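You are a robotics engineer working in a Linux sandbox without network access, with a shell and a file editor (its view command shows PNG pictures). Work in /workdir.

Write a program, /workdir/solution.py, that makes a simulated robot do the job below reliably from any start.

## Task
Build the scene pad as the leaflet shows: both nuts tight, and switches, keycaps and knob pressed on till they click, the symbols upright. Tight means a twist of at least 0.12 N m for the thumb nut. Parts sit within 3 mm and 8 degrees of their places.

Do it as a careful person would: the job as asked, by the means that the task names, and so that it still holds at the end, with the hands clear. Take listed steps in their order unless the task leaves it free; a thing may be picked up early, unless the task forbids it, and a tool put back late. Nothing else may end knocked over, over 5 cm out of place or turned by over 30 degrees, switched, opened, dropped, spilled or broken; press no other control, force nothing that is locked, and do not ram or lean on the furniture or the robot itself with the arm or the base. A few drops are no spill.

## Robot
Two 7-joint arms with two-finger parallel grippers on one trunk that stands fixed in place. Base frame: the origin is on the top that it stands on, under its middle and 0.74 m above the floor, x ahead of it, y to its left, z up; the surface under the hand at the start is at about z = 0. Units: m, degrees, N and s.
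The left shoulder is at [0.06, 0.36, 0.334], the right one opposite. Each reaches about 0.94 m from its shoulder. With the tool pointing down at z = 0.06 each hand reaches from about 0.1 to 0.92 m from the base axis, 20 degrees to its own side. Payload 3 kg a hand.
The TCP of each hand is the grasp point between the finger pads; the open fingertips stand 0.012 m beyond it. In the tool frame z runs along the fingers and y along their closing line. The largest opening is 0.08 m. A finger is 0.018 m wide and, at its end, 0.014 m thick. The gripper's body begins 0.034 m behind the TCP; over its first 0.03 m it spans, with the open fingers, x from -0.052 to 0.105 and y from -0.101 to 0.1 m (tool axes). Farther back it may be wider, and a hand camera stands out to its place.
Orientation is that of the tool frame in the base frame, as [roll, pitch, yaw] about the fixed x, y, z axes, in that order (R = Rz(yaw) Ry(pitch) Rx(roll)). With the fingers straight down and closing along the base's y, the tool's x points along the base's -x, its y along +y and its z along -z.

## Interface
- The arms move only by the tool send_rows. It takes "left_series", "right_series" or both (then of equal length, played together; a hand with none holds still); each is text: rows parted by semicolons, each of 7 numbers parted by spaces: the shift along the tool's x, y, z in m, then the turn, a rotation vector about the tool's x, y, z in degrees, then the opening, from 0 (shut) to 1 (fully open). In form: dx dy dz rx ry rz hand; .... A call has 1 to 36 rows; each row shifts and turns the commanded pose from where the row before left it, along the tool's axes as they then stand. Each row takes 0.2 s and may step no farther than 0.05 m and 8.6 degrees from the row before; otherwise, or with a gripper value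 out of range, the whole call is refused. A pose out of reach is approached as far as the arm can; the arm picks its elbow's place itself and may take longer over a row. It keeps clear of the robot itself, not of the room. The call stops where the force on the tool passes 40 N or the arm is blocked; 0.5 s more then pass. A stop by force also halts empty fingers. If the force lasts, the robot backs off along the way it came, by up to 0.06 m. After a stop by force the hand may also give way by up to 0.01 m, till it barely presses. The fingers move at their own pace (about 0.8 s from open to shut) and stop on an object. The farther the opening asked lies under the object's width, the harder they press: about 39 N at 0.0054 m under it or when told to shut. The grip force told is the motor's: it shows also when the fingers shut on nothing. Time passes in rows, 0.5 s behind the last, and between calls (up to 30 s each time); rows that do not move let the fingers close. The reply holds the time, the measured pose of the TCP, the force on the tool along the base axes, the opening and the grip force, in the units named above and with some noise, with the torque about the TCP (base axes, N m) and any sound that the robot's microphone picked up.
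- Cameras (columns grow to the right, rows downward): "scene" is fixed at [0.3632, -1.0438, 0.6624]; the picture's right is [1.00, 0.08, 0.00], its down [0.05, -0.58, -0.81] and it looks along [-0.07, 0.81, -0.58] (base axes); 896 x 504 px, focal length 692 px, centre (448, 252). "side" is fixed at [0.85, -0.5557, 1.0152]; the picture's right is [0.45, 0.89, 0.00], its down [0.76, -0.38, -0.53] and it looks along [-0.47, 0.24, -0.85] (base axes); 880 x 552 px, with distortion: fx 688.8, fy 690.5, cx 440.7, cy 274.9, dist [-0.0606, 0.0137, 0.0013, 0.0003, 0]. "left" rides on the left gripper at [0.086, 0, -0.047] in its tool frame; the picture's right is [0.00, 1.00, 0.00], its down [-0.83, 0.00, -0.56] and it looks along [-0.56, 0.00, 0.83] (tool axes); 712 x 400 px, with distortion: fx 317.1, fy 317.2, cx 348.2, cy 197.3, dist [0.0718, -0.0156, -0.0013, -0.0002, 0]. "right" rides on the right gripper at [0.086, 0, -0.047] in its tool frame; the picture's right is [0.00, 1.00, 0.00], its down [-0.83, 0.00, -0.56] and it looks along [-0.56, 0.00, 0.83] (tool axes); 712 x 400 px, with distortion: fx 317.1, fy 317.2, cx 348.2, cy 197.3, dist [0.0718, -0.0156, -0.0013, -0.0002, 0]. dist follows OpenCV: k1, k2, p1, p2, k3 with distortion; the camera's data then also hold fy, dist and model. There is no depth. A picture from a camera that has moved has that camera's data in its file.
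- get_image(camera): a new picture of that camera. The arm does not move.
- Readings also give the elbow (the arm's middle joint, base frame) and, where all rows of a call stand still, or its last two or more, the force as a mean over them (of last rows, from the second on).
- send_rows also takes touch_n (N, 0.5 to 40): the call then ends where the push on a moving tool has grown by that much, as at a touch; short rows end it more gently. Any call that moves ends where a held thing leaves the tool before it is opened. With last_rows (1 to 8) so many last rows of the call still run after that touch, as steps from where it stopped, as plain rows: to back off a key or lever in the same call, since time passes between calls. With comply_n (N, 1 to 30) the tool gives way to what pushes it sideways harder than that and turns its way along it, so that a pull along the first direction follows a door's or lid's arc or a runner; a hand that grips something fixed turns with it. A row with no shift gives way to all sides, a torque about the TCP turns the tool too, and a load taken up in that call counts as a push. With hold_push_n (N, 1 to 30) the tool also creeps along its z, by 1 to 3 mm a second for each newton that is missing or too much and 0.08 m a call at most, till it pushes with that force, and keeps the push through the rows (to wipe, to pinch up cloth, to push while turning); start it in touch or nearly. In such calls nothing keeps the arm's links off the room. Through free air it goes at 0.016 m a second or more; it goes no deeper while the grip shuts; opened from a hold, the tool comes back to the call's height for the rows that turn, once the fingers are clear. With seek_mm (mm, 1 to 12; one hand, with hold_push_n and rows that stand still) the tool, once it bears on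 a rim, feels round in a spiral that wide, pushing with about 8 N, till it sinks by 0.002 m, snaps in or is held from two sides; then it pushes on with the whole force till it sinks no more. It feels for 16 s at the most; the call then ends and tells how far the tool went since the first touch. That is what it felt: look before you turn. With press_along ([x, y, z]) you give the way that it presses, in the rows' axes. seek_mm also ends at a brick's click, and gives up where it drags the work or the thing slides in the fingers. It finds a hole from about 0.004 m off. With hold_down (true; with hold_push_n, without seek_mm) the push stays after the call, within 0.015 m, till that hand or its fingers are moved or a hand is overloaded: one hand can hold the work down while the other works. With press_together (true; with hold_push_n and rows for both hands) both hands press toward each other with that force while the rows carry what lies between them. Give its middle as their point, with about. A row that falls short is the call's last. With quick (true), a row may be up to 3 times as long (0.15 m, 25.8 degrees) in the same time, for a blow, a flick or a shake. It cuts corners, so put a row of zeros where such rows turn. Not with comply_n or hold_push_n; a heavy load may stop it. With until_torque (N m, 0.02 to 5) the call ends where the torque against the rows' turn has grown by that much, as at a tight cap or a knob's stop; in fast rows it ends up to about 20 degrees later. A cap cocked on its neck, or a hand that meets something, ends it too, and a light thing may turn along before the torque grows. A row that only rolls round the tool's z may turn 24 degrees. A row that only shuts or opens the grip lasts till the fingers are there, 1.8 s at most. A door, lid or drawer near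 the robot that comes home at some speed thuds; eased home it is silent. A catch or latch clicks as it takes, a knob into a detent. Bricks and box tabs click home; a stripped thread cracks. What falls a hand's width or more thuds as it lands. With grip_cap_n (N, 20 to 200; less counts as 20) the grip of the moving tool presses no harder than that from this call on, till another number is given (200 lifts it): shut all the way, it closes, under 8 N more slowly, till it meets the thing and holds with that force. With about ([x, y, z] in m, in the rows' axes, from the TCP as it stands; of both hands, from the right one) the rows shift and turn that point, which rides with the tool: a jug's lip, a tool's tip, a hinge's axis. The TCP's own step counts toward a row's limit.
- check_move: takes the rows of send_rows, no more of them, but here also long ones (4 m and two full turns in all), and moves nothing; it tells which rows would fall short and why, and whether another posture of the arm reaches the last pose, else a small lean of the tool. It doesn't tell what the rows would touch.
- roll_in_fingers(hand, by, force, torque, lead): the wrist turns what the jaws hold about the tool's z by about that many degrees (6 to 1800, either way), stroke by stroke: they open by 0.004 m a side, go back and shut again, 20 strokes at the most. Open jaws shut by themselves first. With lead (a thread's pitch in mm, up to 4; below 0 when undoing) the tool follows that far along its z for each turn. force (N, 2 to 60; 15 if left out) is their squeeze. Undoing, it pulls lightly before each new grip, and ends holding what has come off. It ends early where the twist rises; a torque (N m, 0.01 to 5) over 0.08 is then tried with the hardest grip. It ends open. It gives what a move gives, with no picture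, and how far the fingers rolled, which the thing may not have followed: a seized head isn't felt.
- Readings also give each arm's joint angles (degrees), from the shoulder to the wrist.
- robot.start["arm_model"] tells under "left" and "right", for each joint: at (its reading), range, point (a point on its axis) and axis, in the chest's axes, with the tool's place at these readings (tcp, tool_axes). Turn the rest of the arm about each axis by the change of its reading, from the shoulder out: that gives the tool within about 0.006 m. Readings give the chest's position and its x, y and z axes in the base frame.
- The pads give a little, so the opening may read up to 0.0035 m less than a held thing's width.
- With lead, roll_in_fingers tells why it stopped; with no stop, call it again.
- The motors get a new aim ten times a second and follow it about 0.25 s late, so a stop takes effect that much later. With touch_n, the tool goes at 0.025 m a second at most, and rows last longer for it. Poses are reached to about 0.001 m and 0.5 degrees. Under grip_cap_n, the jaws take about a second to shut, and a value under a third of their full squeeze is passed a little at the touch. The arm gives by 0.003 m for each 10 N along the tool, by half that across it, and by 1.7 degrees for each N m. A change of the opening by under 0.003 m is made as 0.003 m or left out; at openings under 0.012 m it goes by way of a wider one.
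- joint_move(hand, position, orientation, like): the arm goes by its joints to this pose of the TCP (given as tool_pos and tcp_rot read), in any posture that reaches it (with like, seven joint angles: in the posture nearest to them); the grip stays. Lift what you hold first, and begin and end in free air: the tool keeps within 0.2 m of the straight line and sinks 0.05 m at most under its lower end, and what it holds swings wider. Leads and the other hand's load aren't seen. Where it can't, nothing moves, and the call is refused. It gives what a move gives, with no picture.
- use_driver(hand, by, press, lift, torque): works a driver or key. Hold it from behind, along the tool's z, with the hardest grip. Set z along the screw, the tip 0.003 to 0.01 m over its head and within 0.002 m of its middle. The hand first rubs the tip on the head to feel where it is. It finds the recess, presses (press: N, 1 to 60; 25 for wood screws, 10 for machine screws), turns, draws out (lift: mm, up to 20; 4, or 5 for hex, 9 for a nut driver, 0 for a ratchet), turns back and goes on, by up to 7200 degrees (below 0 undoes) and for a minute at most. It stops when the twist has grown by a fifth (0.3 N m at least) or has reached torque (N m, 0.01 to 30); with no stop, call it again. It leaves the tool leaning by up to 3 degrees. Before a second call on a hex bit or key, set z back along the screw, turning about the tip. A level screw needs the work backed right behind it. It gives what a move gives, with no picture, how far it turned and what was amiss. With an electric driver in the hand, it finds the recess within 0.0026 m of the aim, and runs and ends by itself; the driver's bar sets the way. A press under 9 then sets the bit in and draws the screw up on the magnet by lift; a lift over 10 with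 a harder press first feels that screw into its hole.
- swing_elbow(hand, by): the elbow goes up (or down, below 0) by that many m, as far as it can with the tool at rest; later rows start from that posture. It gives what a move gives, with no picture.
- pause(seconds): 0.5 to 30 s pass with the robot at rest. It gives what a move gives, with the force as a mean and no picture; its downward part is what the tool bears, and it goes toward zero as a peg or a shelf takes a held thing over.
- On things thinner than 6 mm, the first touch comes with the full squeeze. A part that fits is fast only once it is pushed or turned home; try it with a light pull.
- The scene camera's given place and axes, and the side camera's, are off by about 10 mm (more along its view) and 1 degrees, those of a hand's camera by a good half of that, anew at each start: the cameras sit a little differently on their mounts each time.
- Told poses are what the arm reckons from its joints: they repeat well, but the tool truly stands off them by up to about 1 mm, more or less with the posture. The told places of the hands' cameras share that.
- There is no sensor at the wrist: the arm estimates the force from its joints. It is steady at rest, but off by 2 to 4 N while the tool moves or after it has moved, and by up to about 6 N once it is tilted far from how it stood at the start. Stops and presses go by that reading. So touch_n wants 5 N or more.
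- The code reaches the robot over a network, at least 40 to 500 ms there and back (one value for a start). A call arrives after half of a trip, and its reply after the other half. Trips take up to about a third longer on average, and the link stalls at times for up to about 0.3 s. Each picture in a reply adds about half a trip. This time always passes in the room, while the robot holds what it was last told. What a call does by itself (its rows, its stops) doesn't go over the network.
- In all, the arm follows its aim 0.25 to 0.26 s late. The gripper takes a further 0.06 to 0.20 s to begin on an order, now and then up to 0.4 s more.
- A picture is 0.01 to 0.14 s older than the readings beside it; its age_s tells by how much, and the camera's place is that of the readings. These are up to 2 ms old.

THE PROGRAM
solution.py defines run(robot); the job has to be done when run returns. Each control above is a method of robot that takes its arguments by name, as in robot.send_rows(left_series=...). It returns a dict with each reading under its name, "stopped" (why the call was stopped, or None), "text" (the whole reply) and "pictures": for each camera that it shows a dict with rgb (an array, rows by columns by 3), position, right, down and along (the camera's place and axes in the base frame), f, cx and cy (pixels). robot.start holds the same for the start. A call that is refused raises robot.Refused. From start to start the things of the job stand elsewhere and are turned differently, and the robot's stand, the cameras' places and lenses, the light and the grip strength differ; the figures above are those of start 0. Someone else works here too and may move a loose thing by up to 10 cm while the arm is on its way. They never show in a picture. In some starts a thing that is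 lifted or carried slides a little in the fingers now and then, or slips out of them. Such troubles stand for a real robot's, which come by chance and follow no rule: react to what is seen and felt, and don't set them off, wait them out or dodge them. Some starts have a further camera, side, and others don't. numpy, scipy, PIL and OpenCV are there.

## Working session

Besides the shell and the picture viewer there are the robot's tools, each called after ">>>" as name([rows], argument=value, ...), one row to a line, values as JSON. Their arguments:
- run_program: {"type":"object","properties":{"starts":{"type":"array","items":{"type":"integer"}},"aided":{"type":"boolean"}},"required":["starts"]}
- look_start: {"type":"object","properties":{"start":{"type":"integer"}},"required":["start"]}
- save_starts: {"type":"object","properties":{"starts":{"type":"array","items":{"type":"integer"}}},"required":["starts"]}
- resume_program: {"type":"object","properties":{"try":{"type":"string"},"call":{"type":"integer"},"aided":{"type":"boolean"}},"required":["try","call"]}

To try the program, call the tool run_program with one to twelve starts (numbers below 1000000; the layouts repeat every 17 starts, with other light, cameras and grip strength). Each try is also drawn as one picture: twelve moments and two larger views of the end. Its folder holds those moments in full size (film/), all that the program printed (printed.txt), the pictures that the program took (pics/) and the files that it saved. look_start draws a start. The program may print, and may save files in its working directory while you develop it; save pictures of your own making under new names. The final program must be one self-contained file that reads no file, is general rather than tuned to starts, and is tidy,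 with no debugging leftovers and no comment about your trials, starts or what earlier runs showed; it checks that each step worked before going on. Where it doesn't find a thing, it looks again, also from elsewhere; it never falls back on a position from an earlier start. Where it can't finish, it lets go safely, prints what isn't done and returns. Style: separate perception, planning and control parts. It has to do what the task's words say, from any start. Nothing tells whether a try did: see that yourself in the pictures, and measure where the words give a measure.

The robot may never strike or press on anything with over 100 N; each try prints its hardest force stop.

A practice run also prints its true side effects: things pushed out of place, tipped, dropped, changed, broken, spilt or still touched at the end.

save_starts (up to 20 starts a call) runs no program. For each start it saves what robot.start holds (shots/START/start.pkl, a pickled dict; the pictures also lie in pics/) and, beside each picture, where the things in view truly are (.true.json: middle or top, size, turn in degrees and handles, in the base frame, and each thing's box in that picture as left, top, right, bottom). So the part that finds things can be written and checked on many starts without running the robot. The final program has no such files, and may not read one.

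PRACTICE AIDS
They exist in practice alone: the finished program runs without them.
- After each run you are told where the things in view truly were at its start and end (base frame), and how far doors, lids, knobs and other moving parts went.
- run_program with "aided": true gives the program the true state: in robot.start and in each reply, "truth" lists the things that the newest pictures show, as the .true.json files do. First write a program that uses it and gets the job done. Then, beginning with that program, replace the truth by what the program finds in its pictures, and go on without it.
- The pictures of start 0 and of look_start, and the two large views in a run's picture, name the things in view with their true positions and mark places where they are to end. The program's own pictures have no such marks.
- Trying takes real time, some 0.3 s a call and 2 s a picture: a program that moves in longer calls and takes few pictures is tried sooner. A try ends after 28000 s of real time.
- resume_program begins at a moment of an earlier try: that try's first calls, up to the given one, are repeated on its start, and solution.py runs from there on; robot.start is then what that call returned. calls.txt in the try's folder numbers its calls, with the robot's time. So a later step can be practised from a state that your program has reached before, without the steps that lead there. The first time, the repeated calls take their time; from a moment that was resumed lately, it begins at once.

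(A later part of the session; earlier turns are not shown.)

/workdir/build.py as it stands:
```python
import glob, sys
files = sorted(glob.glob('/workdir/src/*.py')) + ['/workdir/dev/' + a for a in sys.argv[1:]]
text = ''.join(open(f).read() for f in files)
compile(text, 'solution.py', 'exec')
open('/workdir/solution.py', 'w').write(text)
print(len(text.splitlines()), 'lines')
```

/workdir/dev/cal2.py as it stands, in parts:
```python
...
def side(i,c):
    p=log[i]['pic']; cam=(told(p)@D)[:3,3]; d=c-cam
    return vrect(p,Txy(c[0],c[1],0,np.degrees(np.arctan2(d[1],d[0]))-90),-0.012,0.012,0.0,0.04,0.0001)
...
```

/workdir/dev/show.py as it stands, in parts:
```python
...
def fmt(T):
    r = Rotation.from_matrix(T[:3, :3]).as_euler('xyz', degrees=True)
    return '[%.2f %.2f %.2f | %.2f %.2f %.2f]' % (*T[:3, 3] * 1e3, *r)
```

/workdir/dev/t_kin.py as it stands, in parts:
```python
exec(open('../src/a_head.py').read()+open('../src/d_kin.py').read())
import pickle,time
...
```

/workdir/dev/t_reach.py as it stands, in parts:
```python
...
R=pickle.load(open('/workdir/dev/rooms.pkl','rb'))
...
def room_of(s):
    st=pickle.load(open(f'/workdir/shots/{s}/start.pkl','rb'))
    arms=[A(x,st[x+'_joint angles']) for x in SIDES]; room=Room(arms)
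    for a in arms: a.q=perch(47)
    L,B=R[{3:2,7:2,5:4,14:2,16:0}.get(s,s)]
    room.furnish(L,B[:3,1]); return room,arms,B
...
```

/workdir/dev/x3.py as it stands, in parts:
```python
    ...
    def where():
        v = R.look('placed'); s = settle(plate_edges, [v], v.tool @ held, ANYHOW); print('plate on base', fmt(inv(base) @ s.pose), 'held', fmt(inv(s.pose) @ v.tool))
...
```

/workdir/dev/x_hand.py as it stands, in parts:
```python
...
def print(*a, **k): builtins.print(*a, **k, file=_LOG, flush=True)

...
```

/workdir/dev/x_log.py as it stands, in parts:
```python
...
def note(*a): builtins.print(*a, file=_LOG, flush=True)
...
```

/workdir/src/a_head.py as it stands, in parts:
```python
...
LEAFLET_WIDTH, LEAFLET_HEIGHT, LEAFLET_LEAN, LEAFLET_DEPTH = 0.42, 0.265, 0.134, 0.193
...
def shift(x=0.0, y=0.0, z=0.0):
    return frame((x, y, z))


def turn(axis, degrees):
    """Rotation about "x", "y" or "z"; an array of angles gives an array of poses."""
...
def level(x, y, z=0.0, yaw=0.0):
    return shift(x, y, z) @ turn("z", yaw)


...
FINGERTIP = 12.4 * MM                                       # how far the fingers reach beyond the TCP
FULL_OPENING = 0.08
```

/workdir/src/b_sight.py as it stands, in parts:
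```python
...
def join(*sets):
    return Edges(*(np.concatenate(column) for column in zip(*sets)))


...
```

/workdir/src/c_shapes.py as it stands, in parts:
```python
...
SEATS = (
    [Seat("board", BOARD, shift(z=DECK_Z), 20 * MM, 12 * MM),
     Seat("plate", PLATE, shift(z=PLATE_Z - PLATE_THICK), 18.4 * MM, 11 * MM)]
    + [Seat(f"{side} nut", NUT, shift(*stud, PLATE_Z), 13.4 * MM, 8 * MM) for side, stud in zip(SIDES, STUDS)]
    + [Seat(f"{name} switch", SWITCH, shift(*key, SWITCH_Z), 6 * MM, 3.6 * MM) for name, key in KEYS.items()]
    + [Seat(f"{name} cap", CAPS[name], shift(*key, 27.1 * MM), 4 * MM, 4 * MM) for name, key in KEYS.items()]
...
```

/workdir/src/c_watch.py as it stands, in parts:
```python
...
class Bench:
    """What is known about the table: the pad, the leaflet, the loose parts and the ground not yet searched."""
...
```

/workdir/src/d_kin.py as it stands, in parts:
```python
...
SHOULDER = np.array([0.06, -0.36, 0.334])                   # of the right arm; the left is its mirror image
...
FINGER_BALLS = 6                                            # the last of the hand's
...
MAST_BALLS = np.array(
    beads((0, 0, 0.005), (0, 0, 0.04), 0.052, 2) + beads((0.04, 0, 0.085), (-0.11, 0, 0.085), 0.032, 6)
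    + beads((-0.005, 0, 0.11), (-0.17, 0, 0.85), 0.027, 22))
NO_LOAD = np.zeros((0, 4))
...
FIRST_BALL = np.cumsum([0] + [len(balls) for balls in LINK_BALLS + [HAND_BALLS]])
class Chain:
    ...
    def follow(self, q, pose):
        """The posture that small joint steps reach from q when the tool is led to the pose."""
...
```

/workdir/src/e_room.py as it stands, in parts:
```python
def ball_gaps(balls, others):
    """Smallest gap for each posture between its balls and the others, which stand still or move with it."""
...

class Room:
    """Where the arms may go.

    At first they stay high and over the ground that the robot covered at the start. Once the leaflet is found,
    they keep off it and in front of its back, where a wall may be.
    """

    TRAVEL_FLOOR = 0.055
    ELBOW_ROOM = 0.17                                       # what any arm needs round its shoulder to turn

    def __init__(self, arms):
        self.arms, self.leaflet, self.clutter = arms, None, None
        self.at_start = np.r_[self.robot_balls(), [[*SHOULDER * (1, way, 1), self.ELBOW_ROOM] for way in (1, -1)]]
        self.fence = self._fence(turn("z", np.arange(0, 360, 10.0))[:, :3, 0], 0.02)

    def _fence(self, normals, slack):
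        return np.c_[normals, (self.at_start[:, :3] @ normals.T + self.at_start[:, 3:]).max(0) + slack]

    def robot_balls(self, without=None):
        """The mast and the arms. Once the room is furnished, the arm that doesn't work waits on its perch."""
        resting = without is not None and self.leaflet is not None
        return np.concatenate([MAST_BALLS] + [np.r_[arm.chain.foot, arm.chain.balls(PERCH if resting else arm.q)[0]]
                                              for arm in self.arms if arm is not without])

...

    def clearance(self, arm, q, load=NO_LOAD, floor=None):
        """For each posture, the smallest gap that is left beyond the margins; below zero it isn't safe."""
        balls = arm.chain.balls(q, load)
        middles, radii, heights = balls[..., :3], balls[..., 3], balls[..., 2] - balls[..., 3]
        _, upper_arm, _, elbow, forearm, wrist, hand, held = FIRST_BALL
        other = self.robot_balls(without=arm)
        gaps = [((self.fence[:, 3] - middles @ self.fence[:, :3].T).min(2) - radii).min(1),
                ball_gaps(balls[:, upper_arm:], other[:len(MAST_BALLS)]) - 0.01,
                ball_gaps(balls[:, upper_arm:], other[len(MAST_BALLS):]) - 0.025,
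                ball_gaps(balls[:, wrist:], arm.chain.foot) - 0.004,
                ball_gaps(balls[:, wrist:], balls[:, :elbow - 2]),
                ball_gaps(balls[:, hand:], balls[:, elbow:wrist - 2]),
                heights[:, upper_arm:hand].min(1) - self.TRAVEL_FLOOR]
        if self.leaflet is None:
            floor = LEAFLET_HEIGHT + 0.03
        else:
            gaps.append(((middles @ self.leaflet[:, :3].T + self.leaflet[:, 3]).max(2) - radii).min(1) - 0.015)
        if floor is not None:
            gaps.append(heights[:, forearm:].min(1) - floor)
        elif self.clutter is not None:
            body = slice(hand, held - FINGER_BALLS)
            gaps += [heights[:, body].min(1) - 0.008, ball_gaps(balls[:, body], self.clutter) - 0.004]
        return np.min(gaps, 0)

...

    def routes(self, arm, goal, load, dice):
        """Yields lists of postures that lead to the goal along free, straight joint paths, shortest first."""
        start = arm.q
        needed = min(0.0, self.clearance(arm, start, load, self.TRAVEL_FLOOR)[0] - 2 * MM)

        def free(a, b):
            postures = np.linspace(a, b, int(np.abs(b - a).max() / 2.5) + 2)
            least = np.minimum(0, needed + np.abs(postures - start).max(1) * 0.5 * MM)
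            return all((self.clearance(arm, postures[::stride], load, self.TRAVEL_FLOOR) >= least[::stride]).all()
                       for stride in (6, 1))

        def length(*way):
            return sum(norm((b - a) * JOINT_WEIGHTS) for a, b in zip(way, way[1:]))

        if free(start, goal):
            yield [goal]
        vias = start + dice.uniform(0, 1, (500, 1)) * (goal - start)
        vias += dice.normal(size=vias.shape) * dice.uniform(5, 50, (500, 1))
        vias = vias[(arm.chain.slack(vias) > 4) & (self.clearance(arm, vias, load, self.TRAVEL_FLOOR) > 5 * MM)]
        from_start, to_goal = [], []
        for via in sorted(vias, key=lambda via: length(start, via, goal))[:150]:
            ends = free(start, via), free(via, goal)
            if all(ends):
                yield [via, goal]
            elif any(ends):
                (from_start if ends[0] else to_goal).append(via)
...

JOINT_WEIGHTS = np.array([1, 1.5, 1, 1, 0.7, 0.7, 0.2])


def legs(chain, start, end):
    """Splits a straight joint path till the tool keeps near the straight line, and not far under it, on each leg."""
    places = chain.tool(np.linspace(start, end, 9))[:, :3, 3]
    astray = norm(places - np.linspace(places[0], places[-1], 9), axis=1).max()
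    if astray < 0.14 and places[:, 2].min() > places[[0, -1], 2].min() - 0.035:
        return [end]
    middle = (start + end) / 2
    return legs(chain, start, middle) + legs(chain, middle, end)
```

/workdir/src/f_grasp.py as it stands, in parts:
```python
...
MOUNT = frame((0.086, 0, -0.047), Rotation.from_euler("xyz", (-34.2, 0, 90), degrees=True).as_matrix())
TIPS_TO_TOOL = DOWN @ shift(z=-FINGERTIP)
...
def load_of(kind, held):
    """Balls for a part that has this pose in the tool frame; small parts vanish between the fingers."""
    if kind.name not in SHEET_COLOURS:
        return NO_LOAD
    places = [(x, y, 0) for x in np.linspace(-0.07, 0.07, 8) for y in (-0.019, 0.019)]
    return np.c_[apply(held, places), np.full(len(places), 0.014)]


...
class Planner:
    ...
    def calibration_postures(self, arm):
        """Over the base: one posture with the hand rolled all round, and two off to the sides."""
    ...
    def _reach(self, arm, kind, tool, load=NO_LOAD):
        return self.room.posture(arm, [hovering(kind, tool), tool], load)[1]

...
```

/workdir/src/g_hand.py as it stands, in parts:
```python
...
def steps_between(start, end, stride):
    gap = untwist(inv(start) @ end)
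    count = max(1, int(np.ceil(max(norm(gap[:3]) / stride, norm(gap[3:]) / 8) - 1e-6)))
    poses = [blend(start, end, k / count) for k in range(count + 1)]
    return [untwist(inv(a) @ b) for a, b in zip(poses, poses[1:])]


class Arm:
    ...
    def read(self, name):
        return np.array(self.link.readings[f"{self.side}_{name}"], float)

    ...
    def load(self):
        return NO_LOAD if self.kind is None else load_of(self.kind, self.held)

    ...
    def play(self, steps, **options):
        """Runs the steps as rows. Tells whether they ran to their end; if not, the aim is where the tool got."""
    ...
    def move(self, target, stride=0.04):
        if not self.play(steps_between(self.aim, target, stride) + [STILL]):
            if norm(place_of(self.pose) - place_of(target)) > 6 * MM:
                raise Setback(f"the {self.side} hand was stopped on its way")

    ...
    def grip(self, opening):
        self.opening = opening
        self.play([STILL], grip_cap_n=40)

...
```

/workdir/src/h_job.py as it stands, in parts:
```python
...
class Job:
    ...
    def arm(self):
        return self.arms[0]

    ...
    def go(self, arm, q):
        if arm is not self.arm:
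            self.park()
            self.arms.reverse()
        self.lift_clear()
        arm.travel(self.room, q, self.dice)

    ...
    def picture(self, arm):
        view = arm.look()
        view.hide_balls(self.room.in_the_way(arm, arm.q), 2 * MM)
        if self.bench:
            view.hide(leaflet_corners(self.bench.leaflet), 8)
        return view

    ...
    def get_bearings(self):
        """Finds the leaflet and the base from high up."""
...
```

```bash
cd /workdir; cat dev/x_log.py dev/lg.sh dev/lib.py dev/show.py dev/t_reach.py dev/t_probe.py dev/y2.py dev/truth.py
```

```text
import pickle, builtins, time
np.set_printoptions(precision=3, suppress=True, linewidth=170)
_LOG = open('log.txt', 'w'); PICS = []
def note(*a): builtins.print(*a, file=_LOG, flush=True)
_call = Link.call
Link.count = 0
def _logged(self, name, **k):
    t = self.readings['time_s']
    try: r = _call(self, name, **k)
    except self.robot.Refused as e:
        note('   REFUSED', name, str(e)[:100], np.round(k.get('like', []))); raise
    Link.count += 1
    if name == 'get_image':
        self.last = r; return r
    side = k.get('hand') or ('left' if 'left_series' in k else 'right')
    lines = [l for l in r['text'].split('\n') if not l.startswith(('left_', 'right_', 'time_s', 'chest', 'head', 'stops so', 'right joints allow', 'left joints allow'))]
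    opts = {a: b for a, b in k.items() if a not in ('hand', 'position', 'orientation', 'like', 'left_series', 'right_series')}
    what = 'joint' if name == 'joint_move' else '%d rows' % (k[side + '_series'].count(';') + 1) if name == 'send_rows' else name
    extra = ' dq %s' % np.round(np.array(r[side + '_joint angles']) - k['like']).astype(int).tolist() if 'like' in k else ''
    note('   #%d %.1f %s %s %s' % (Link.count, r['time_s'], side[0], what, opts or ''), np.round(np.array(r[side + '_tool_pos']) * 1e3, 1).tolist(), r[side + '_tcp_rot'], 'q', np.round(r[side + '_joint angles']).astype(int).tolist(), extra, 'F', r[side + '_force'], 'gap %.1f' % (r[side + '_finger_gap'] * 1e3), ' / '.join(l[:230] for l in lines).replace("; the commanded pose now lies on the row's line, as far along as the tool got", ''))
    return r
Link.call = _logged
_look = Arm.look
def _looked(self):
    v = _look(self); r = self.link.last
    pic = dict(r['pictures'][self.side]); pic['rgb'] = cv2.imencode('.png', pic['rgb'])[1]
    PICS.append(dict(n=Link.count, side=self.side, pic=pic, fix=self.camera_fix, gap=self.gap, readings={k: x for k, x in self.link.readings.items() if k not in ('pictures', 'text', 'truth')}, truth=r.get('truth')))
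    v.number = len(PICS) - 1
    note('   #%d picture %d' % (Link.count, v.number))
    return v
Arm.look = _looked
def save(): pickle.dump(PICS, open('log.pkl', 'wb'))

_depth = [0]
def _short(x):
    if isinstance(x, np.ndarray) and x.shape == (4, 4): return fmt(x)
    if isinstance(x, Sighting): return '%s %.2f/%d' % (fmt(x.pose), x.support, x.count)
    if isinstance(x, Kind): return x.name
    if isinstance(x, Seat): return x.label
    if isinstance(x, Arm): return x.side
    if isinstance(x, Plan): return 'Plan(%.0f %s skew %d grip %s)' % (x.cost, x.arm.side, x.skew, fmt(x.grip))
    if isinstance(x, View): return 'view%d' % getattr(x, 'number', -1)
    if isinstance(x, (list, tuple)): return '(' + ', '.join(_short(y) for y in x[:3]) + (' ..%d' % len(x) if len(x) > 3 else '') + ')'
    if isinstance(x, float): return '%.4f' % x
    if callable(x): return getattr(x, '__name__', None) or ' '.join(getattr(x, 'args', ()))
    return str(x)[:60].replace('\n', '')
def _wrap(owner, name, before=True, after=True):
    f = getattr(owner, name)
    def g(self, *a, **k):
        if before: note('>', name, _short(a), k or '')
        t = time.process_time()
        try: r = f(self, *a, **k)
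        except Setback as e:
            if before and not hasattr(e, 'told'): e.told = 1; note('! SETBACK in', name, e)
            raise
        if after and (r is not None or not before): note('<', name, _short(r), '%.1fs' % (time.process_time() - t))
        return r
    setattr(owner, name, g)
for _n in 'get_bearings calibrate feel_deck examine find take set_down put_aside insert screw_tight press_top is_home mount recover turn_over inspect'.split():
    if hasattr(Job, _n): _wrap(Job, _n)
for _n in 'to_seat aside out_of_corner outlook'.split(): _wrap(Planner, _n, False)
for _n in 'touch press roll'.split(): _wrap(Arm, _n, False)
_wrap(Bench, 'next_to_search', False)
FITS = []; _settle = settle; _quiet = [0]
def settle(shape, views, guess, *a, **k):
    s = _settle(shape, views, guess, *a, **k)
    if not _quiet[0]:
        import sys
        who = sys._getframe(1).f_code.co_name
        FITS.append(dict(who=who, shape=_short(shape), views=[getattr(v, 'number', -1) for v in views], guess=guess, pose=s.pose, support=s.support))
        note('  fit', who, _short(shape), [getattr(v, 'number', -1) for v in views], _short(s), 'moved', fmt(inv(guess) @ s.pose), *(['in hand', fmt(inv(views[0].tool) @ s.pose)] if 'hold' in who else []))
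    return s
_discover = discover
def discover(kind, view, rough):
    _quiet[0] = 1; s = _discover(kind, view, rough); _quiet[0] = 0
    FITS.append(dict(who='discover', shape=kind.name + '_edges', views=[view.number], guess=rough, pose=s.pose, support=s.support))
    note('  discover', kind.name, view.number, _short(s), 'from', fmt(rough)); return s
_cfb = camera_fix_and_base
def camera_fix_and_base(views, guess):
    r = _cfb(views, guess); note('  camera', _short(r)); return r
_run = run
def save(): pickle.dump(PICS, open('log.pkl', 'wb')); pickle.dump(FITS, open('fits.pkl', 'wb'))
def run(robot):
    try: _run(robot)
    except Exception:
        import traceback; note(traceback.format_exc()); builtins.print(traceback.format_exc()[-600:])
    finally: save()
#!/bin/bash
# compact log: lg.sh RUN [grep -v pattern]
grep -v -E "^   #[0-9]+ (picture|[0-9.]+ [lr] (joint|[0-9]+ rows (\{'grip_cap_n': 40\})? \[.*gap [0-9.]+ $))" /workdir/runs/$1/log.txt | sed -E 's/ -?0\.00 -?0\.00 / /g; s/\[\[/[/' | cut -c1-${2:-210}
"""exec's the source modules into one namespace for offline work"""
import glob, pickle, sys, time
for _f in sorted(glob.glob('/workdir/src/*.py')) + ['/workdir/dev/show.py']:
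    exec(compile(open(_f).read(), _f, 'exec'))
np.set_printoptions(precision=3, suppress=True, linewidth=170)
def load(run):
    out = []
    for l in pickle.load(open(f'/workdir/runs/{run}/log.pkl', 'rb')):
        pic = dict(l['pic'])
        if pic['rgb'].ndim < 3: pic['rgb'] = cv2.imdecode(pic['rgb'], 1)
        v = View(pic, l['fix']); v.tool = v.told @ inv(MOUNT); v.info = l; v.side = l.get('side') or l.get('hand')
        for finger in finger_corners(l['gap']): v.hide(apply(v.tool, finger))
        if 'readings' in l:
            class A: pass
            v.arms = []
            for s in SIDES:
                a = A(); a.side = s; a.chain = Chain(s, RANGES); a.q = np.array(l['readings'][s + '_joint angles']); v.arms.append(a)
        out.append(v)
    return out
RANGES = [[-164, 164], [-99, 99], [-164, 164], [6, 174], [-164, 164], [-33, 179], [-209, 119]]


def overlay(v, pose, shape, scale=4, pad=15, box=None):
    T = inv(v.camera) @ pose
    e = moved(T, shape(place_of(inv(T))))
    shown, uv, n = in_picture(v, e)
    h, w = v.rgb.shape[:2]
    if not len(uv): return v.rgb.astype(np.uint8)
    a = np.clip(uv.min(0) - pad, 0, [w - 2, h - 2]).astype(int); b = np.clip(uv.max(0) + pad, 2, [w, h]).astype(int)
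    if box: a, b = np.array(box[:2]), np.array(box[2:])
    im = cv2.resize(v.rgb[a[1]:b[1], a[0]:b[0]], None, fx=scale, fy=scale, interpolation=cv2.INTER_CUBIC).clip(0, 255).astype(np.uint8)
    off, g = trace(v, uv, n, e.hue[shown], 1.5)
    for p, o, s in zip((uv - a + 0.5) * scale - 0.5, off, g):
        cv2.circle(im, tuple(np.round(p).astype(int)), 1, (0, 255, 255) if s > FAINT and abs(o) < 0.6 else (255, 0, 255), -1)
    return im


def contact_sheet(ims, name, cols=4):
    h = max(i.shape[0] for i in ims); w = max(i.shape[1] for i in ims)
    W = np.zeros((h * ((len(ims) + cols - 1) // cols), w * cols, 3), np.uint8)
    for j, i in enumerate(ims): W[j // cols * h:j // cols * h + i.shape[0], j % cols * w:j % cols * w + i.shape[1]] = i
    cv2.imwrite(name, W[..., ::-1])


def rectified(v, T, x0, x1, y0, y1, res, step):
    X, Y = np.meshgrid(np.arange(x0, x1, res), np.arange(y1, y0, -res))
    im = v.sample(v.project(apply(T, np.stack([X, Y, 0 * X], -1)))).astype(np.uint8)
    if step:
        o = im.copy()
        for x in np.arange(np.ceil(x0 / step) * step, x1, step):
            u = int(round((x - x0) / res)); cv2.line(o, (u, 0), (u, im.shape[0]), (0, 255, 255), 1); cv2.putText(im, '%d' % round(x * 1e3), (u + 1, 10), 0, 0.33, (255, 255, 0))
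        for y in np.arange(np.ceil(y0 / step) * step, y1, step):
            u = int(round((y1 - y) / res)); cv2.line(o, (0, u), (im.shape[1], u), (0, 255, 255), 1); cv2.putText(im, '%d' % round(y * 1e3), (1, u - 1), 0, 0.33, (255, 255, 0))
        im = cv2.addWeighted(im, 0.75, o, 0.25, 0)
    return im


def fmt(T):
    r = Rotation.from_matrix(T[:3, :3]).as_euler('xyz', degrees=True)
    return '[%.2f %.2f %.2f | %.2f %.2f %.2f]' % (*T[:3, 3] * 1e3, *r)
exec(open('/workdir/dev/lib.py').read())
exec(open('/workdir/dev/truth.py').read().split('if __name__')[0])
R=pickle.load(open('/workdir/dev/rooms.pkl','rb'))
class A:
    def __init__(s,side,q): s.side=side; s.chain=Chain(side,RANGES); s.q=np.array(q,float)
def room_of(s):
    st=pickle.load(open(f'/workdir/shots/{s}/start.pkl','rb'))
    arms=[A(x,st[x+'_joint angles']) for x in SIDES]; room=Room(arms)
    for a in arms: a.q=perch(47)
    L,B=R[{3:2,7:2,5:4,14:2,16:0}.get(s,s)]
    room.furnish(L,B[:3,1]); return room,arms,B
if __name__=='__main__':
  for s in range(17):
    room,arms,B=room_of(s); out=[]
    for t in truth(s):
        if t['size'][0]>0.03: continue
        P=level(*t['centre'][:2],0,t['yaw'])
        if min(norm(P[:2,3]-c) for c in ((0.06,.36),(0.06,-.36)))>0.26 and norm(P[:2,3])>0.2: continue
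        def n(tilt,yaws,side=0):
            c=0
            for y in yaws:
                G=P@level(0,0,0.004,y)@DOWN@turn('y',tilt)@turn('x',side)@shift(z=-FINGERTIP)
                c+=any(np.isfinite(room.posture(a,[raised(G,0.06),G])[1]) for a in arms)
            return c
        k=n(0,range(0,360,90))
        if k<2: out.append('%s(%d,%d) up %d/4'%(t['name'].split()[0],*P[:2,3]*1e3,k)+(' any %d/12'%n(0,range(15,360,30))+' tilts %s'%[n(tl,range(15,360,30)) for tl in (-40,-25,-12,12,25,40)] if k==0 else ''))
    print(s,'; '.join(out),flush=True)
exec(open('/workdir/dev/lib.py').read())
P=[p for s in (0,3,8,9) for p in pickle.load(open(f'/workdir/runs/025_start{s}/probe.pkl','rb'))]
print(len(P),sum(p['ok'] is None for p in P),sum(p['ok'] is False for p in P))
C={s:Chain(s,RANGES) for s in SIDES}
for p in P:
    if p['ok'] is False:
        T=C[p['side']].tool(p['q']); print(p['side'][0],'back' if p.get('back') else '',p['a'].round().astype(int),p['q'].round().astype(int),(T[:3,3]*1e3).round().astype(int),'tilt %.0f'%np.degrees(np.arcsin(T[2,0])))
d=np.array([np.abs(p['got']-p['q']).max() for p in P if p['ok']]); print('posture error',np.percentile(d,[50,90,97,100]))
print('----')
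names=['l1','l2','l3','l4','fore','wrist','hand']
def feats(side,q):
    c=C[side]; o=C['left' if side=='right' else 'right']; B=c.balls(q)[0]; O=o.balls(PERCH)[0]
    G={n:B[FIRST_BALL[k]:FIRST_BALL[k+1]] for k,n in enumerate(names)}
    H={'foot':c.foot,**G,'mast':MAST_BALLS,'ofoot':o.foot,**{'o'+n:O[FIRST_BALL[k]:FIRST_BALL[k+1]] for k,n in enumerate(names)}}
    out={}
    for a in ('fore','wrist','hand','l3','l4'):
        for b in H:
            if b in names and names.index(b)>names.index(a)-2: continue
            out[a+'-'+b]=ball_gaps(G[a][None],H[b])[0]*1e3
    out['slack']=c.slack(q); out['q4']=174-q[3]
    return out
ok=[feats(p['side'],p['got']) for p in P if p['ok']]
bad=[(p,feats(p['side'],p['q'])) for p in P if p['ok'] is False and not p.get('back')]
for k in ok[0]:
    a=np.array([f[k] for f in ok]); b=np.array([f[k] for p,f in bad])
    if min(a.min(),b.min())<60: print(k,'ok lowest',np.sort(a)[[0,2,5,10,20,40]].round(),' bad',np.sort(b)[[0,2,5,10,20]].round())
pickle.dump((ok,bad),open('/workdir/tmp/pf.pkl','wb'))

def _run(robot):
    job = Job(robot); job.get_bearings(); room = job.room; room.clutter = job.bench.clutter()
    dice = np.random.default_rng(int(abs(robot.start['left_tool_pos'][0] * 1e4 + robot.start['right_tool_pos'][1] * 1e4)))
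    out = []
    for arm in list(job.arms):
        n = 0
        while n < 30:
            way = 1 if arm.side == 'left' else -1
            mode = dice.uniform()
            if mode < 0.6: c, r, b = (0.06, 0.36 * way), dice.uniform(0.1, 0.29), dice.uniform(-100, 100)
            elif mode < 0.8: c, r, b = (0, 0), dice.uniform(0.07, 0.16), dice.uniform(-100, 100)
            else: c, r, b = (0.06, -0.36 * way), dice.uniform(0.1, 0.2), dice.uniform(-100, 100)
            p = np.array(c) + r * np.array([np.cos(np.radians(b)), np.sin(np.radians(b))])
            tool = level(*p, 0.003, dice.uniform(0, 360)) @ turn('y', dice.choice([0, 0, -12, -24, 15, 28, 40])) @ TIPS_TO_TOOL
            tool = hovering(None, tool)
            q, cost = room.posture(arm, [tool])
            if q is None or (cost < 12 and mode < 0.6): continue
            if room.clearance(arm, q, NO_LOAD, room.TRAVEL_FLOOR)[0] < 0: continue
            if arm is not job.arm: job.park(); job.arms.reverse()
            routes = list(itertools.islice(room.routes(arm, q, NO_LOAD, dice), 1))
            if not routes: out.append(dict(side=arm.side, a=arm.q, q=q, ok=None)); continue
            n += 1; way = [arm.q] + routes[0]; done = [arm.q]
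            for x in [x for a, b in zip(way, way[1:]) for x in legs(arm.chain, a, b)]:
                a = arm.q
                try: ok = arm.swing(x)
                except Setback as e: note('STOP', e); ok = False
                out.append(dict(side=arm.side, a=a, q=x, ok=ok, got=arm.q))
                if not ok: break
                done.append(x)
            for x in done[-2::-1]:
                a = arm.q
                try: ok = arm.swing(x)
                except Setback as e: note('STOP', e); ok = False
                out.append(dict(side=arm.side, a=a, q=x, ok=ok, got=arm.q, back=True))
            pickle.dump(out, open('probe.pkl', 'wb'))
import json,glob,numpy as np
def truth(s):
    out=[]
    for f in sorted(glob.glob(f'/workdir/shots/{s}/pics/*.true.json')):
        for t in json.load(open(f))['things']:
            if not any(o['name']==t['name'] and np.allclose(o['centre'],t['centre'],atol=0.003) for o in out): out.append(t)
    return out
if __name__=='__main__':
    for s in range(17):
        T=truth(s)
        print(s,' | '.join('%s %.3f %.3f z%.0f %d t%d'%(t['name'].split()[-1],*t['centre'][:2],t['centre'][2]*1e3,t['yaw'],t['tilt']) for t in T if t['name'] in('scene pad base','scene pad board','switch plate','leaflet','parts rest')), len(T))
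```

```bash
cd /workdir; python - <<'E'
import re
p='src/e_room.py'; s=open(p).read()
a=s.index('    def clearance('); b=s.index('    def routes(')
s=s[:a]+'''    def clearance(self, arm, q, load=NO_LOAD, at_work=False):
        """For each posture, the smallest gap that is left beyond the margins; below zero it isn't safe.

        The arm travels high over the clutter and well away from the robot; at work it may come close to both.
        """
        balls = arm.chain.balls(q, load)
        middles, radii, heights = balls[..., :3], balls[..., 3], balls[..., 2] - balls[..., 3]
        _, shoulder, _, elbow, forearm, wrist, hand, held = FIRST_BALL
        other, berth = self.robot_balls(without=arm), 0.012 if at_work else 0.04
        gaps = [((self.fence[:, 3] - middles @ self.fence[:, :3].T).min(2) - radii).min(1),
                ball_gaps(balls[:, shoulder:], other[:len(MAST_BALLS)]) - berth / 4 - 0.004,
                ball_gaps(balls[:, shoulder:], other[len(MAST_BALLS):]) - berth * 1.2,
                ball_gaps(balls[:, forearm:], arm.chain.foot) - berth,
                ball_gaps(balls[:, forearm + 2:], balls[:, :shoulder]) - berth,
                ball_gaps(balls[:, wrist:], balls[:, shoulder:elbow - 2]) - berth * 0.7,
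                ball_gaps(balls[:, hand:], balls[:, elbow:wrist - 2]),
                heights[:, shoulder:hand].min(1) - TRAVEL_FLOOR]
        if self.leaflet is not None:
            gaps.append(((middles @ self.leaflet[:, :3].T + self.leaflet[:, 3]).max(2) - radii).min(1) - 0.015)
        if not at_work:
            gaps.append(heights[:, forearm:].min(1) - (LEAFLET_HEIGHT + 0.03 if self.leaflet is None else TRAVEL_FLOOR))
        elif self.clutter is not None:
            body = slice(hand, held - FINGER_BALLS)
            gaps += [heights[:, body].min(1) - 0.008, ball_gaps(balls[:, body], self.clutter) - 0.004]
        return np.min(gaps, 0)

    def awkwardness(self, arm, q, load=NO_LOAD, at_work=False):
        """A cost for each posture: infinite where it isn't safe, low with the elbow up and room all round."""
        q = np.atleast_2d(q)
        clearance, slack = self.clearance(arm, q, load, at_work), arm.chain.slack(q)
        cost = 0.3 * np.abs(q[:, 2]) + 3 * np.maximum(0, 8 - slack) + 2000 * np.maximum(0, 0.015 - clearance)
        return np.where((clearance > 0) & (slack > 1.5), cost, np.inf)

    def posture(self, arm, poses, load=NO_LOAD):
        """The best posture to travel to at the first pose and to work from at the others, and its cost."""
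        postures = arm.chain.postures(poses[0], 3.0)
        if not len(postures):
            return None, np.inf
        costs = self.awkwardness(arm, postures, load) + 0.04 * np.abs(postures - arm.q).sum(1)
        best, lowest = None, np.inf
        for k in np.argsort(costs)[:12:2]:
            if costs[k] >= lowest:
                break
            way = [postures[k]]
            for pose in poses[1:]:
                way.append(None if way[-1] is None else arm.chain.follow(way[-1], pose))
            cost = np.inf if way[-1] is None else max(costs[k], self.awkwardness(arm, way, load, True).max())
            if cost < lowest:
                best, lowest = postures[k], cost
        return best, lowest

'''+s[b:]
s=s.replace("    TRAVEL_FLOOR = 0.055\n    ELBOW_ROOM = 0.17                                       # what any arm needs round its shoulder to turn\n\n","")
s=s.replace("self.ELBOW_ROOM","ELBOW_ROOM").replace(", self.TRAVEL_FLOOR)",")")
s=s.replace('\n\nclass Room:','''

TRAVEL_FLOOR = 0.055
ELBOW_ROOM = 0.17                                           # what any arm needs round its shoulder to turn
JOINT_WEIGHTS = np.array([1, 1.5, 1, 1, 0.7, 0.7, 0.2])


class Room:''')
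s=s.replace("\n\nJOINT_WEIGHTS = np.array([1, 1.5, 1, 1, 0.7, 0.7, 0.2])\n\n\ndef legs","\n\ndef legs")
s=s.replace("dice.uniform(5, 50, (500, 1))","dice.uniform(5, 40, (500, 1))")
open(p,'w').write(s)
p='src/d_kin.py'; s=open(p).read()
s=s.replace("(-0.17, 0, 0.85), 0.027, 22))","(-0.17, 0, 0.85), 0.027, 22) + [(-0.17, 0, 0.85, 0.15)])")
open(p,'w').write(s)
E
grep -n "TRAVEL_FLOOR\|JOINT_WEIGHTS" src/*.py; sed -i 's/perch(47)/PERCH.copy()/' dev/t_reach.py; timeout 550 python dev/t_reach.py; python - <<'E'
import json
for s in range(17):
    j=json.load(open(f'/workdir/shots/{s}/pics/000_scene.json')); print(s,[round(x,2) for x in j['position']],end='; ')
E
```

```text
src/e_room.py:12:TRAVEL_FLOOR = 0.055
src/e_room.py:14:JOINT_WEIGHTS = np.array([1, 1.5, 1, 1, 0.7, 0.7, 0.2])
src/e_room.py:64:                heights[:, shoulder:hand].min(1) - TRAVEL_FLOOR]
src/e_room.py:68:            gaps.append(heights[:, forearm:].min(1) - (LEAFLET_HEIGHT + 0.03 if self.leaflet is None else TRAVEL_FLOOR))
src/e_room.py:111:            return sum(norm((b - a) * JOINT_WEIGHTS) for a, b in zip(way, way[1:]))
0 key(223,-282) up 1/4; record(217,-465) up 1/4
1 key(112,59) up 1/4; play(172,-20) up 1/4; pause(144,-55) up 1/4; minus(198,303) up 0/4 any 0/12 tilts [0, 3, 3, 0, 0, 4]; volume(63,52) up 0/4 any 0/12 tilts [0, 0, 0, 0, 0, 0]
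2 thumb(152,-181) up 1/4; key(55,-121) up 1/4; key(210,-261) up 1/4; record(153,-262) up 0/4 any 0/12 tilts [0, 3, 0, 0, 0, 2]; pause(101,-117) up 1/4
3 thumb(75,-45) up 0/4 any 0/12 tilts [0, 0, 0, 0, 0, 0]; key(185,-381) up 0/4 any 0/12 tilts [0, 2, 0, 0, 0, 0]; pause(92,-190) up 1/4
4 thumb(193,-426) up 0/4 any 0/12 tilts [0, 1, 3, 0, 0, 4]; record(239,-386) up 1/4; plus(157,-202) up 1/4
5 key(199,-380) up 0/4 any 0/12 tilts [0, 3, 1, 0, 0, 4]; play(108,-483) up 0/4 any 0/12 tilts [0, 3, 0, 0, 0, 0]
6 key(94,-468) up 0/4 any 0/12 tilts [0, 0, 0, 0, 0, 0]; key(203,-414) up 0/4 any 0/12 tilts [0, 1, 3, 0, 0, 4]; plus(186,-295) up 0/4 any 0/12 tilts [0, 3, 3, 0, 0, 3]
7 thumb(119,-198) up 1/4; pause(128,-251) up 0/4 any 0/12 tilts [0, 2, 0, 0, 0, 0]
8 key(117,13) up 0/4 any 0/12 tilts [0, 4, 2, 0, 1, 5]; key(72,78) up 0/4 any 0/12 tilts [0, 3, 3, 0, 1, 3]; play(-31,104) up 1/4; pause(129,-65) up 1/4
9 key(57,-205) up 0/4 any 0/12 tilts [0, 3, 3, 0, 1, 3]; key(131,-264) up 0/4 any 0/12 tilts [0, 0, 0, 0, 0, 0]; record(114,-41) up 1/4; stop(143,-1) up 1/4; plus(87,-82) up 1/4
10 key(131,-271) up 0/4 any 0/12 tilts [0, 0, 0, 0, 0, 0]; key(48,73) up 0/4 any 0/12 tilts [0, 2, 0, 0, 0, 2]; pause(238,-371) up 1/4; stop(131,-22) up 0/4 any 2/12 tilts [0, 5, 4, 1, 3, 5]; minus(169,-216) up 1/4
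11 
12 thumb(204,-306) up 0/4 any 0/12 tilts [0, 4, 3, 0, 2, 4]; key(83,-83) up 1/4; key(65,52) up 0/4 any 0/12 tilts [0, 0, 0, 0, 0, 0]; key(38,-199) up 0/4 any 0/12 tilts [0, 2, 3, 0, 0, 2]; pause(247,-360) up 1/4
13 key(185,-475) up 1/4; key(238,-378) up 1/4; pause(208,-259) up 1/4
14 key(75,-211) up 0/4 any 0/12 tilts [0, 3, 3, 0, 0, 3]; stop(114,-255) up 0/4 any 0/12 tilts [0, 0, 0, 0, 0, 0]
15 thumb(60,235) up 0/4 any 0/12 tilts [0, 2, 0, 0, 0, 0]; key(82,100) up 1/4; key(224,244) up 1/4; record(146,-37) up 1/4; play(20,111) up 1/4; stop(231,318) up 1/4; minus(97,7) up 0/4 any 0/12 tilts [0, 0, 0, 0, 0, 0]
16 thumb(94,-215) up 0/4 any 0/12 tilts [0, 3, 3, 0, 0, 4]; key(230,-383) up 1/4; key(151,-220) up 0/4 any 3/12 tilts [0, 4, 3, 0, 1, 5]; record(144,-265) up 0/4 any 0/12 tilts [0, 3, 0, 0, 0, 0]; stop(203,-349) up 0/4 any 0/12 tilts [0, 3, 2, 0, 0, 4]
0 [0.36, -1.04, 0.66]; 1 [1.34, 2.04, 1.32]; 2 [-0.11, -0.03, 0.87]; 3 [-0.1, -0.02, 0.88]; 4 [0.03, -1.08, 0.53]; 5 [-0.39, -1.15, 0.87]; 6 [0.1, -1.26, 0.54]; 7 [-0.1, -0.01, 0.88]; 8 [-0.3, 0.09, 1.13]; 9 [-0.1, -0.01, 0.87]; 10 [-0.09, -0.02, 0.88]; 11 [0.7, -0.94, 0.65]; 12 [0.38, -0.37, 1.55]; 13 [-0.1, -0.03, 0.88]; 14 [-0.09, -0.02, 0.89]; 15 [-0.47, 0.0, 0.68]; 16 [-0.1, -0.04, 0.88]; 
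```

```bash
cd /workdir; cat > dev/t_cal.py <<'E'
exec(open('/workdir/dev/t_reach.py').read().split("if __name__=='__main__':\n  for")[0])
for s in R:
    room,arms,B=room_of(s); L=R[s][0]
    bench=Bench(L,B); pl=Planner(room,bench)
    out=[]
    for a in arms:
        P=pl.calibration_postures(a)
        room.clutter=None
        seats=[]
        for seat in (SEATS[0],SEATS[1],SEATS[2],SEATS[3],SEATS[4],SEATS[9],SEATS[16]):
            k=seat.kind
            g=[gg for gg in k.grips]
            c=[pl._reach(a,k,B@seat.pose@gg@TIPS_TO_TOOL,load_of(k,inv(gg@TIPS_TO_TOOL))) for gg in g if k.name in('board','plate','nut') or abs(gg[0,0])>0.99]
            seats.append('/'.join('%.0f'%x if np.isfinite(x) else '-' for x in c) if len(c)<3 else '%d'%np.isfinite(c).sum())
        out.append('%s r%.2f cal %d %s'%(a.side[0],norm(B[:2,3]-SHOULDER[:2]*(1,-1 if a.side=='left' else 1)),len(P),' '.join(seats)))
    print(s,fmt(B),' || '.join(out),flush=True)
E
python dev/t_cal.py
```

```text
0 [292.94 -194.20 -1.46 | 0.00 0.01 -45.69] l r0.60 cal 6 14/13 10/16 12 12 11/16 11/16 11/16 || r r0.29 cal 6 48/41 42/42 12 12 33/33 35/33 34/31
1 [296.77 181.98 0.39 | -0.01 -0.00 -134.86] l r0.30 cal 6 46/40 42/43 12 12 30/29 33/34 33/33 || r r0.59 cal 6 17/13 16/10 12 12 16/10 17/11 17/11
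2 [277.87 -161.90 0.31 | -0.00 -0.00 -90.03] l r0.57 cal 6 13/14 11/19 12 12 11/21 11/18 11/18 || r r0.29 cal 5 44/39 42/44 12 12 34/21 32/35 33/35
4 [277.95 -259.40 4.22 | -0.00 -0.00 -89.53] l r0.66 cal 6 13/15 10/17 12 12 11/18 10/17 10/17 || r r0.24 cal 5 54/47 44/48 12 12 33/34 38/39 38/37
6 [280.44 -241.52 -1.25 | 0.00 0.00 -90.21] l r0.64 cal 6 12/14 11/17 12 12 10/19 11/18 10/17 || r r0.25 cal 5 52/45 42/47 12 12 33/34 37/37 37/36
8 [310.59 195.19 0.55 | -0.01 0.00 -135.94] l r0.30 cal 6 48/42 42/44 12 12 33/34 32/34 33/33 || r r0.61 cal 6 17/13 16/10 12 12 15/10 16/11 17/11
9 [234.40 -3.20 0.31 | -0.00 0.00 -90.35] l r0.40 cal 6 14/16 29/26 12 12 13/34 12/22 12/21 || r r0.40 cal 6 16/18 27/39 12 12 22/12 23/13 33/13
10 [218.34 -16.65 0.36 | -0.01 -0.00 -89.78] l r0.41 cal 6 14/16 17/21 12 12 14/29 12/19 12/19 || r r0.38 cal 6 16/18 27/13 12 12 22/13 24/12 35/19
11 [295.10 -198.44 -2.61 | 0.00 0.01 -44.45] l r0.61 cal 6 15/12 11/15 12 12 11/17 11/16 10/16 || r r0.29 cal 6 47/41 43/41 12 12 33/33 35/33 34/31
12 [226.37 8.57 -0.06 | -0.01 0.00 -90.15] l r0.39 cal 6 13/15 19/27 12 12 15/37 12/22 12/21 || r r0.40 cal 6 18/20 23/18 12 12 21/12 21/13 29/13
13 [277.60 -243.98 4.38 | 0.00 -0.00 -89.37] l r0.64 cal 6 12/14 10/18 12 12 11/18 10/17 10/17 || r r0.25 cal 5 52/45 42/47 12 12 33/34 37/38 37/36
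15 [300.42 187.71 0.29 | -0.01 0.00 -135.03] l r0.30 cal 6 47/41 42/44 12 12 30/29 33/35 33/34 || r r0.60 cal 6 17/13 16/10 12 12 16/10 16/11 17/11
```

```bash
cd /workdir; cat > dev/y3.py <<'E'

_full = _run
def _run(robot):
    if abs(robot.start['left_tool_pos'][0] - 0.6324) < 0.002: return _full(robot)
    job = Job(robot); job.get_bearings(); room = job.room; room.clutter = None
    tests = [('left', (0.06, -0.36), b, t, 0.2, 0.08) for b in (50, 0, -70) for t in (0, -25, 40)] + [(s, (0, 0), b, t, 0.17, 0.05) for s, b in (('left', 40), ('left', 0), ('right', -30)) for t in (0, -25, 40)]
    for side, c, b, t, r0, r1 in tests:
        arm = [a for a in job.arms if a.side == side][0]
        u = np.array([np.cos(np.radians(b)), np.sin(np.radians(b))])
        def at(r, z):
            return level(*(np.array(c) + r * u), z, b + (0 if t > 0 else 180)) @ turn('y', t) @ TIPS_TO_TOOL
        note('TEST', side, c, b, t, 'camera', (at(r0, 0) @ MOUNT)[:3, 3] - at(r0, 0)[:3, 3])
        q, cost = room.posture(arm, [at(r0, 0.1), at(r0, 0.03)])
        if q is None: note('  none'); continue
        try:
            job.go(arm, q); arm.grip(0.027); arm.move(at(r0, 0.03), 0.02)
            steps = steps_between(arm.aim, at(r1, 0.03), 0.005)
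            rows = "; ".join(" ".join(f"{v:.6f}" for v in (*s, arm.opening / FULL_OPENING)) for s in steps)
            r = robot.check_move(**{side + '_series': rows})
            note('  CHECK', r['text'][:400].replace('\n', ' / '), [k for k in r if k not in robot.start])
            arm.play(steps, touch_n=8)
            B = arm.chain.balls(arm.q); other = room.robot_balls(without=arm)
            note('  GOT r %.0f' % (1e3 * norm((arm.pose @ shift(z=FINGERTIP))[:2, 3] - c)), 'gap mast %.0f other %.0f' % (1e3 * ball_gaps(B[:, FIRST_BALL[1]:], other[:len(MAST_BALLS)])[0], 1e3 * ball_gaps(B[:, FIRST_BALL[1]:], other[len(MAST_BALLS):])[0]))
            job.picture(arm)
            arm.move(at(r0, 0.03), 0.02); arm.move(at(r0, 0.1), 0.02)
        except Setback as e: note('  SETBACK', e)
E
python build.py show.py x_log.py y3.py
```

```text
1816 lines
```

>>> run_program(starts=[0,9], aided=true)

```text
start 0: the program ran to its end; ended at 853 s after 539 calls; force stops 0; side effects: none; picture: runs/026_start0/film.png
truly, at the start (base frame, m): scene pad board middle [0.399, -0.084, 0.012], turned -39.0 degrees; switch plate middle [0.204, 0.007, 0.015], turned -23.0 degrees; thumb nut middle [0.428, -0.256, 0.006], turned 136.0 degrees; thumb nut middle [0.505, -0.188, 0.006], turned 92.0 degrees; key switch middle [0.317, -0.329, 0.008], turned -54.0 degrees; key switch middle [0.395, -0.42, 0.008], turned 49.0 degrees; key switch middle [0.464, -0.313, 0.008], turned 138.0 degrees; key switch middle [0.433, -0.211, 0.008], turned -68.0 degrees; key switch middle [0.258, -0.416, 0.008], turned 111.0 degrees; key switch middle [0.223, -0.282, 0.008], turned 42.0 degrees; record keycap middle [0.217, -0.465, 0.005], turned -7.0 degrees; play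 keycap middle [0.55, -0.365, 0.005], turned 21.0 degrees; pause keycap middle [0.492, -0.407, 0.005], turned -6.0 degrees; stop keycap middle [0.399, -0.285, 0.005], turned 77.0 degrees; plus keycap middle [0.347, -0.402, 0.005], turned 143.0 degrees; minus keycap middle [0.555, -0.211, 0.005], turned 10.0 degrees
truly, at the end (base frame, m): scene pad board middle [0.299, -0.193, 0.024], turned -46.0 degrees; switch plate middle [0.299, -0.193, 0.018], turned -46.0 degrees; thumb nut middle [0.259, -0.135, 0.026], turned -114.0 degrees; thumb nut middle [0.356, -0.236, 0.026], turned -123.0 degrees; key switch middle [0.299, -0.168, 0.023], turned -46.0 degrees; key switch middle [0.395, -0.42, 0.008], turned 49.0 degrees; key switch middle [0.464, -0.313, 0.008], turned 138.0 degrees; key switch middle [0.433, -0.211, 0.008], turned -68.0 degrees; key switch middle [0.258, -0.416, 0.008], turned 111.0 degrees; key switch middle [0.283, -0.15, 0.023], turned 134.0 degrees; record keycap middle [0.217, -0.465, 0.005], turned -7.0 degrees; play keycap middle [0.55, -0.365, 0.005], turned 21.0 degrees; pause keycap middle [0.492, -0.407, 0.005], turned -6.0 degrees; stop keycap middle [0.399, -0.285, 0.005], turned 77.0 degrees; plus keycap middle [0.347, -0.402, 0.005], turned 143.0 degrees; minus keycap middle [0.555, -0.211, 0.005], turned 10.0 degrees
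setback: the right arm found no way
setback: the left arm found no way
setback: the right arm found no way
setback: the right arm found no way
setback: the right arm found no way
stopped: the right arm found no way

start 9: the program ran to its end; ended at 238 s after 133 calls; force stops 0; side effects: none; picture: runs/026_start9/film.png
truly, at the start (base frame, m): scene pad board middle [0.07, 0.146, 0.012], turned 97.0 degrees; switch plate middle [0.363, 0.225, 0.015], turned -72.0 degrees; thumb nut middle [0.256, -0.164, 0.006], turned -44.0 degrees; thumb nut middle [0.165, -0.189, 0.006], turned -163.0 degrees; key switch middle [0.057, -0.205, 0.008], turned -146.0 degrees; key switch middle [0.371, -0.14, 0.008], turned 27.0 degrees; key switch middle [0.131, -0.264, 0.008], turned -165.0 degrees; key switch middle [0.373, -0.102, 0.008], turned -18.0 degrees; record keycap middle [0.114, -0.041, 0.005], turned -157.0 degrees; play keycap middle [0.399, -0.204, 0.005], turned -105.0 degrees; pause keycap middle [0.268, -0.24, 0.005], turned -145.0 degrees; stop keycap middle [0.143, -0.001, 0.005], turned 0.0 degrees; plus keycap middle [0.087, -0.082, 0.005], turned 142.0 degrees; volume knob middle [0.154, -0.074, 0.008], turned 25.0 degrees; leaflet middle [0.557, -0.018, 0.133], turned -83.0 degrees; parts rest middle [0.319, 0.211, 0.006], turned -72.0 degrees
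truly, at the end (base frame, m): scene pad board middle [0.07, 0.146, 0.012], turned 97.0 degrees; switch plate middle [0.363, 0.225, 0.015], turned -72.0 degrees; thumb nut middle [0.165, -0.189, 0.006], turned -163.0 degrees; key switch middle [0.057, -0.205, 0.008], turned -146.0 degrees; key switch middle [0.131, -0.264, 0.008], turned -165.0 degrees; record keycap middle [0.114, -0.041, 0.005], turned -157.0 degrees; stop keycap middle [0.143, -0.001, 0.005], turned 0.0 degrees; plus keycap middle [0.087, -0.082, 0.005], turned 142.0 degrees; minus keycap middle [0.251, -0.401, 0.005], turned 71.0 degrees; volume knob middle [0.154, -0.074, 0.008], turned 25.0 degrees; scene pad base middle [0.225, 0.0, 0.017], turned -90.0 degrees; parts rest middle [0.319, 0.211, 0.006], turned -72.0 degrees; leaflet middle [0.557, -0.018, 0.133], turned -83.0 degrees
```

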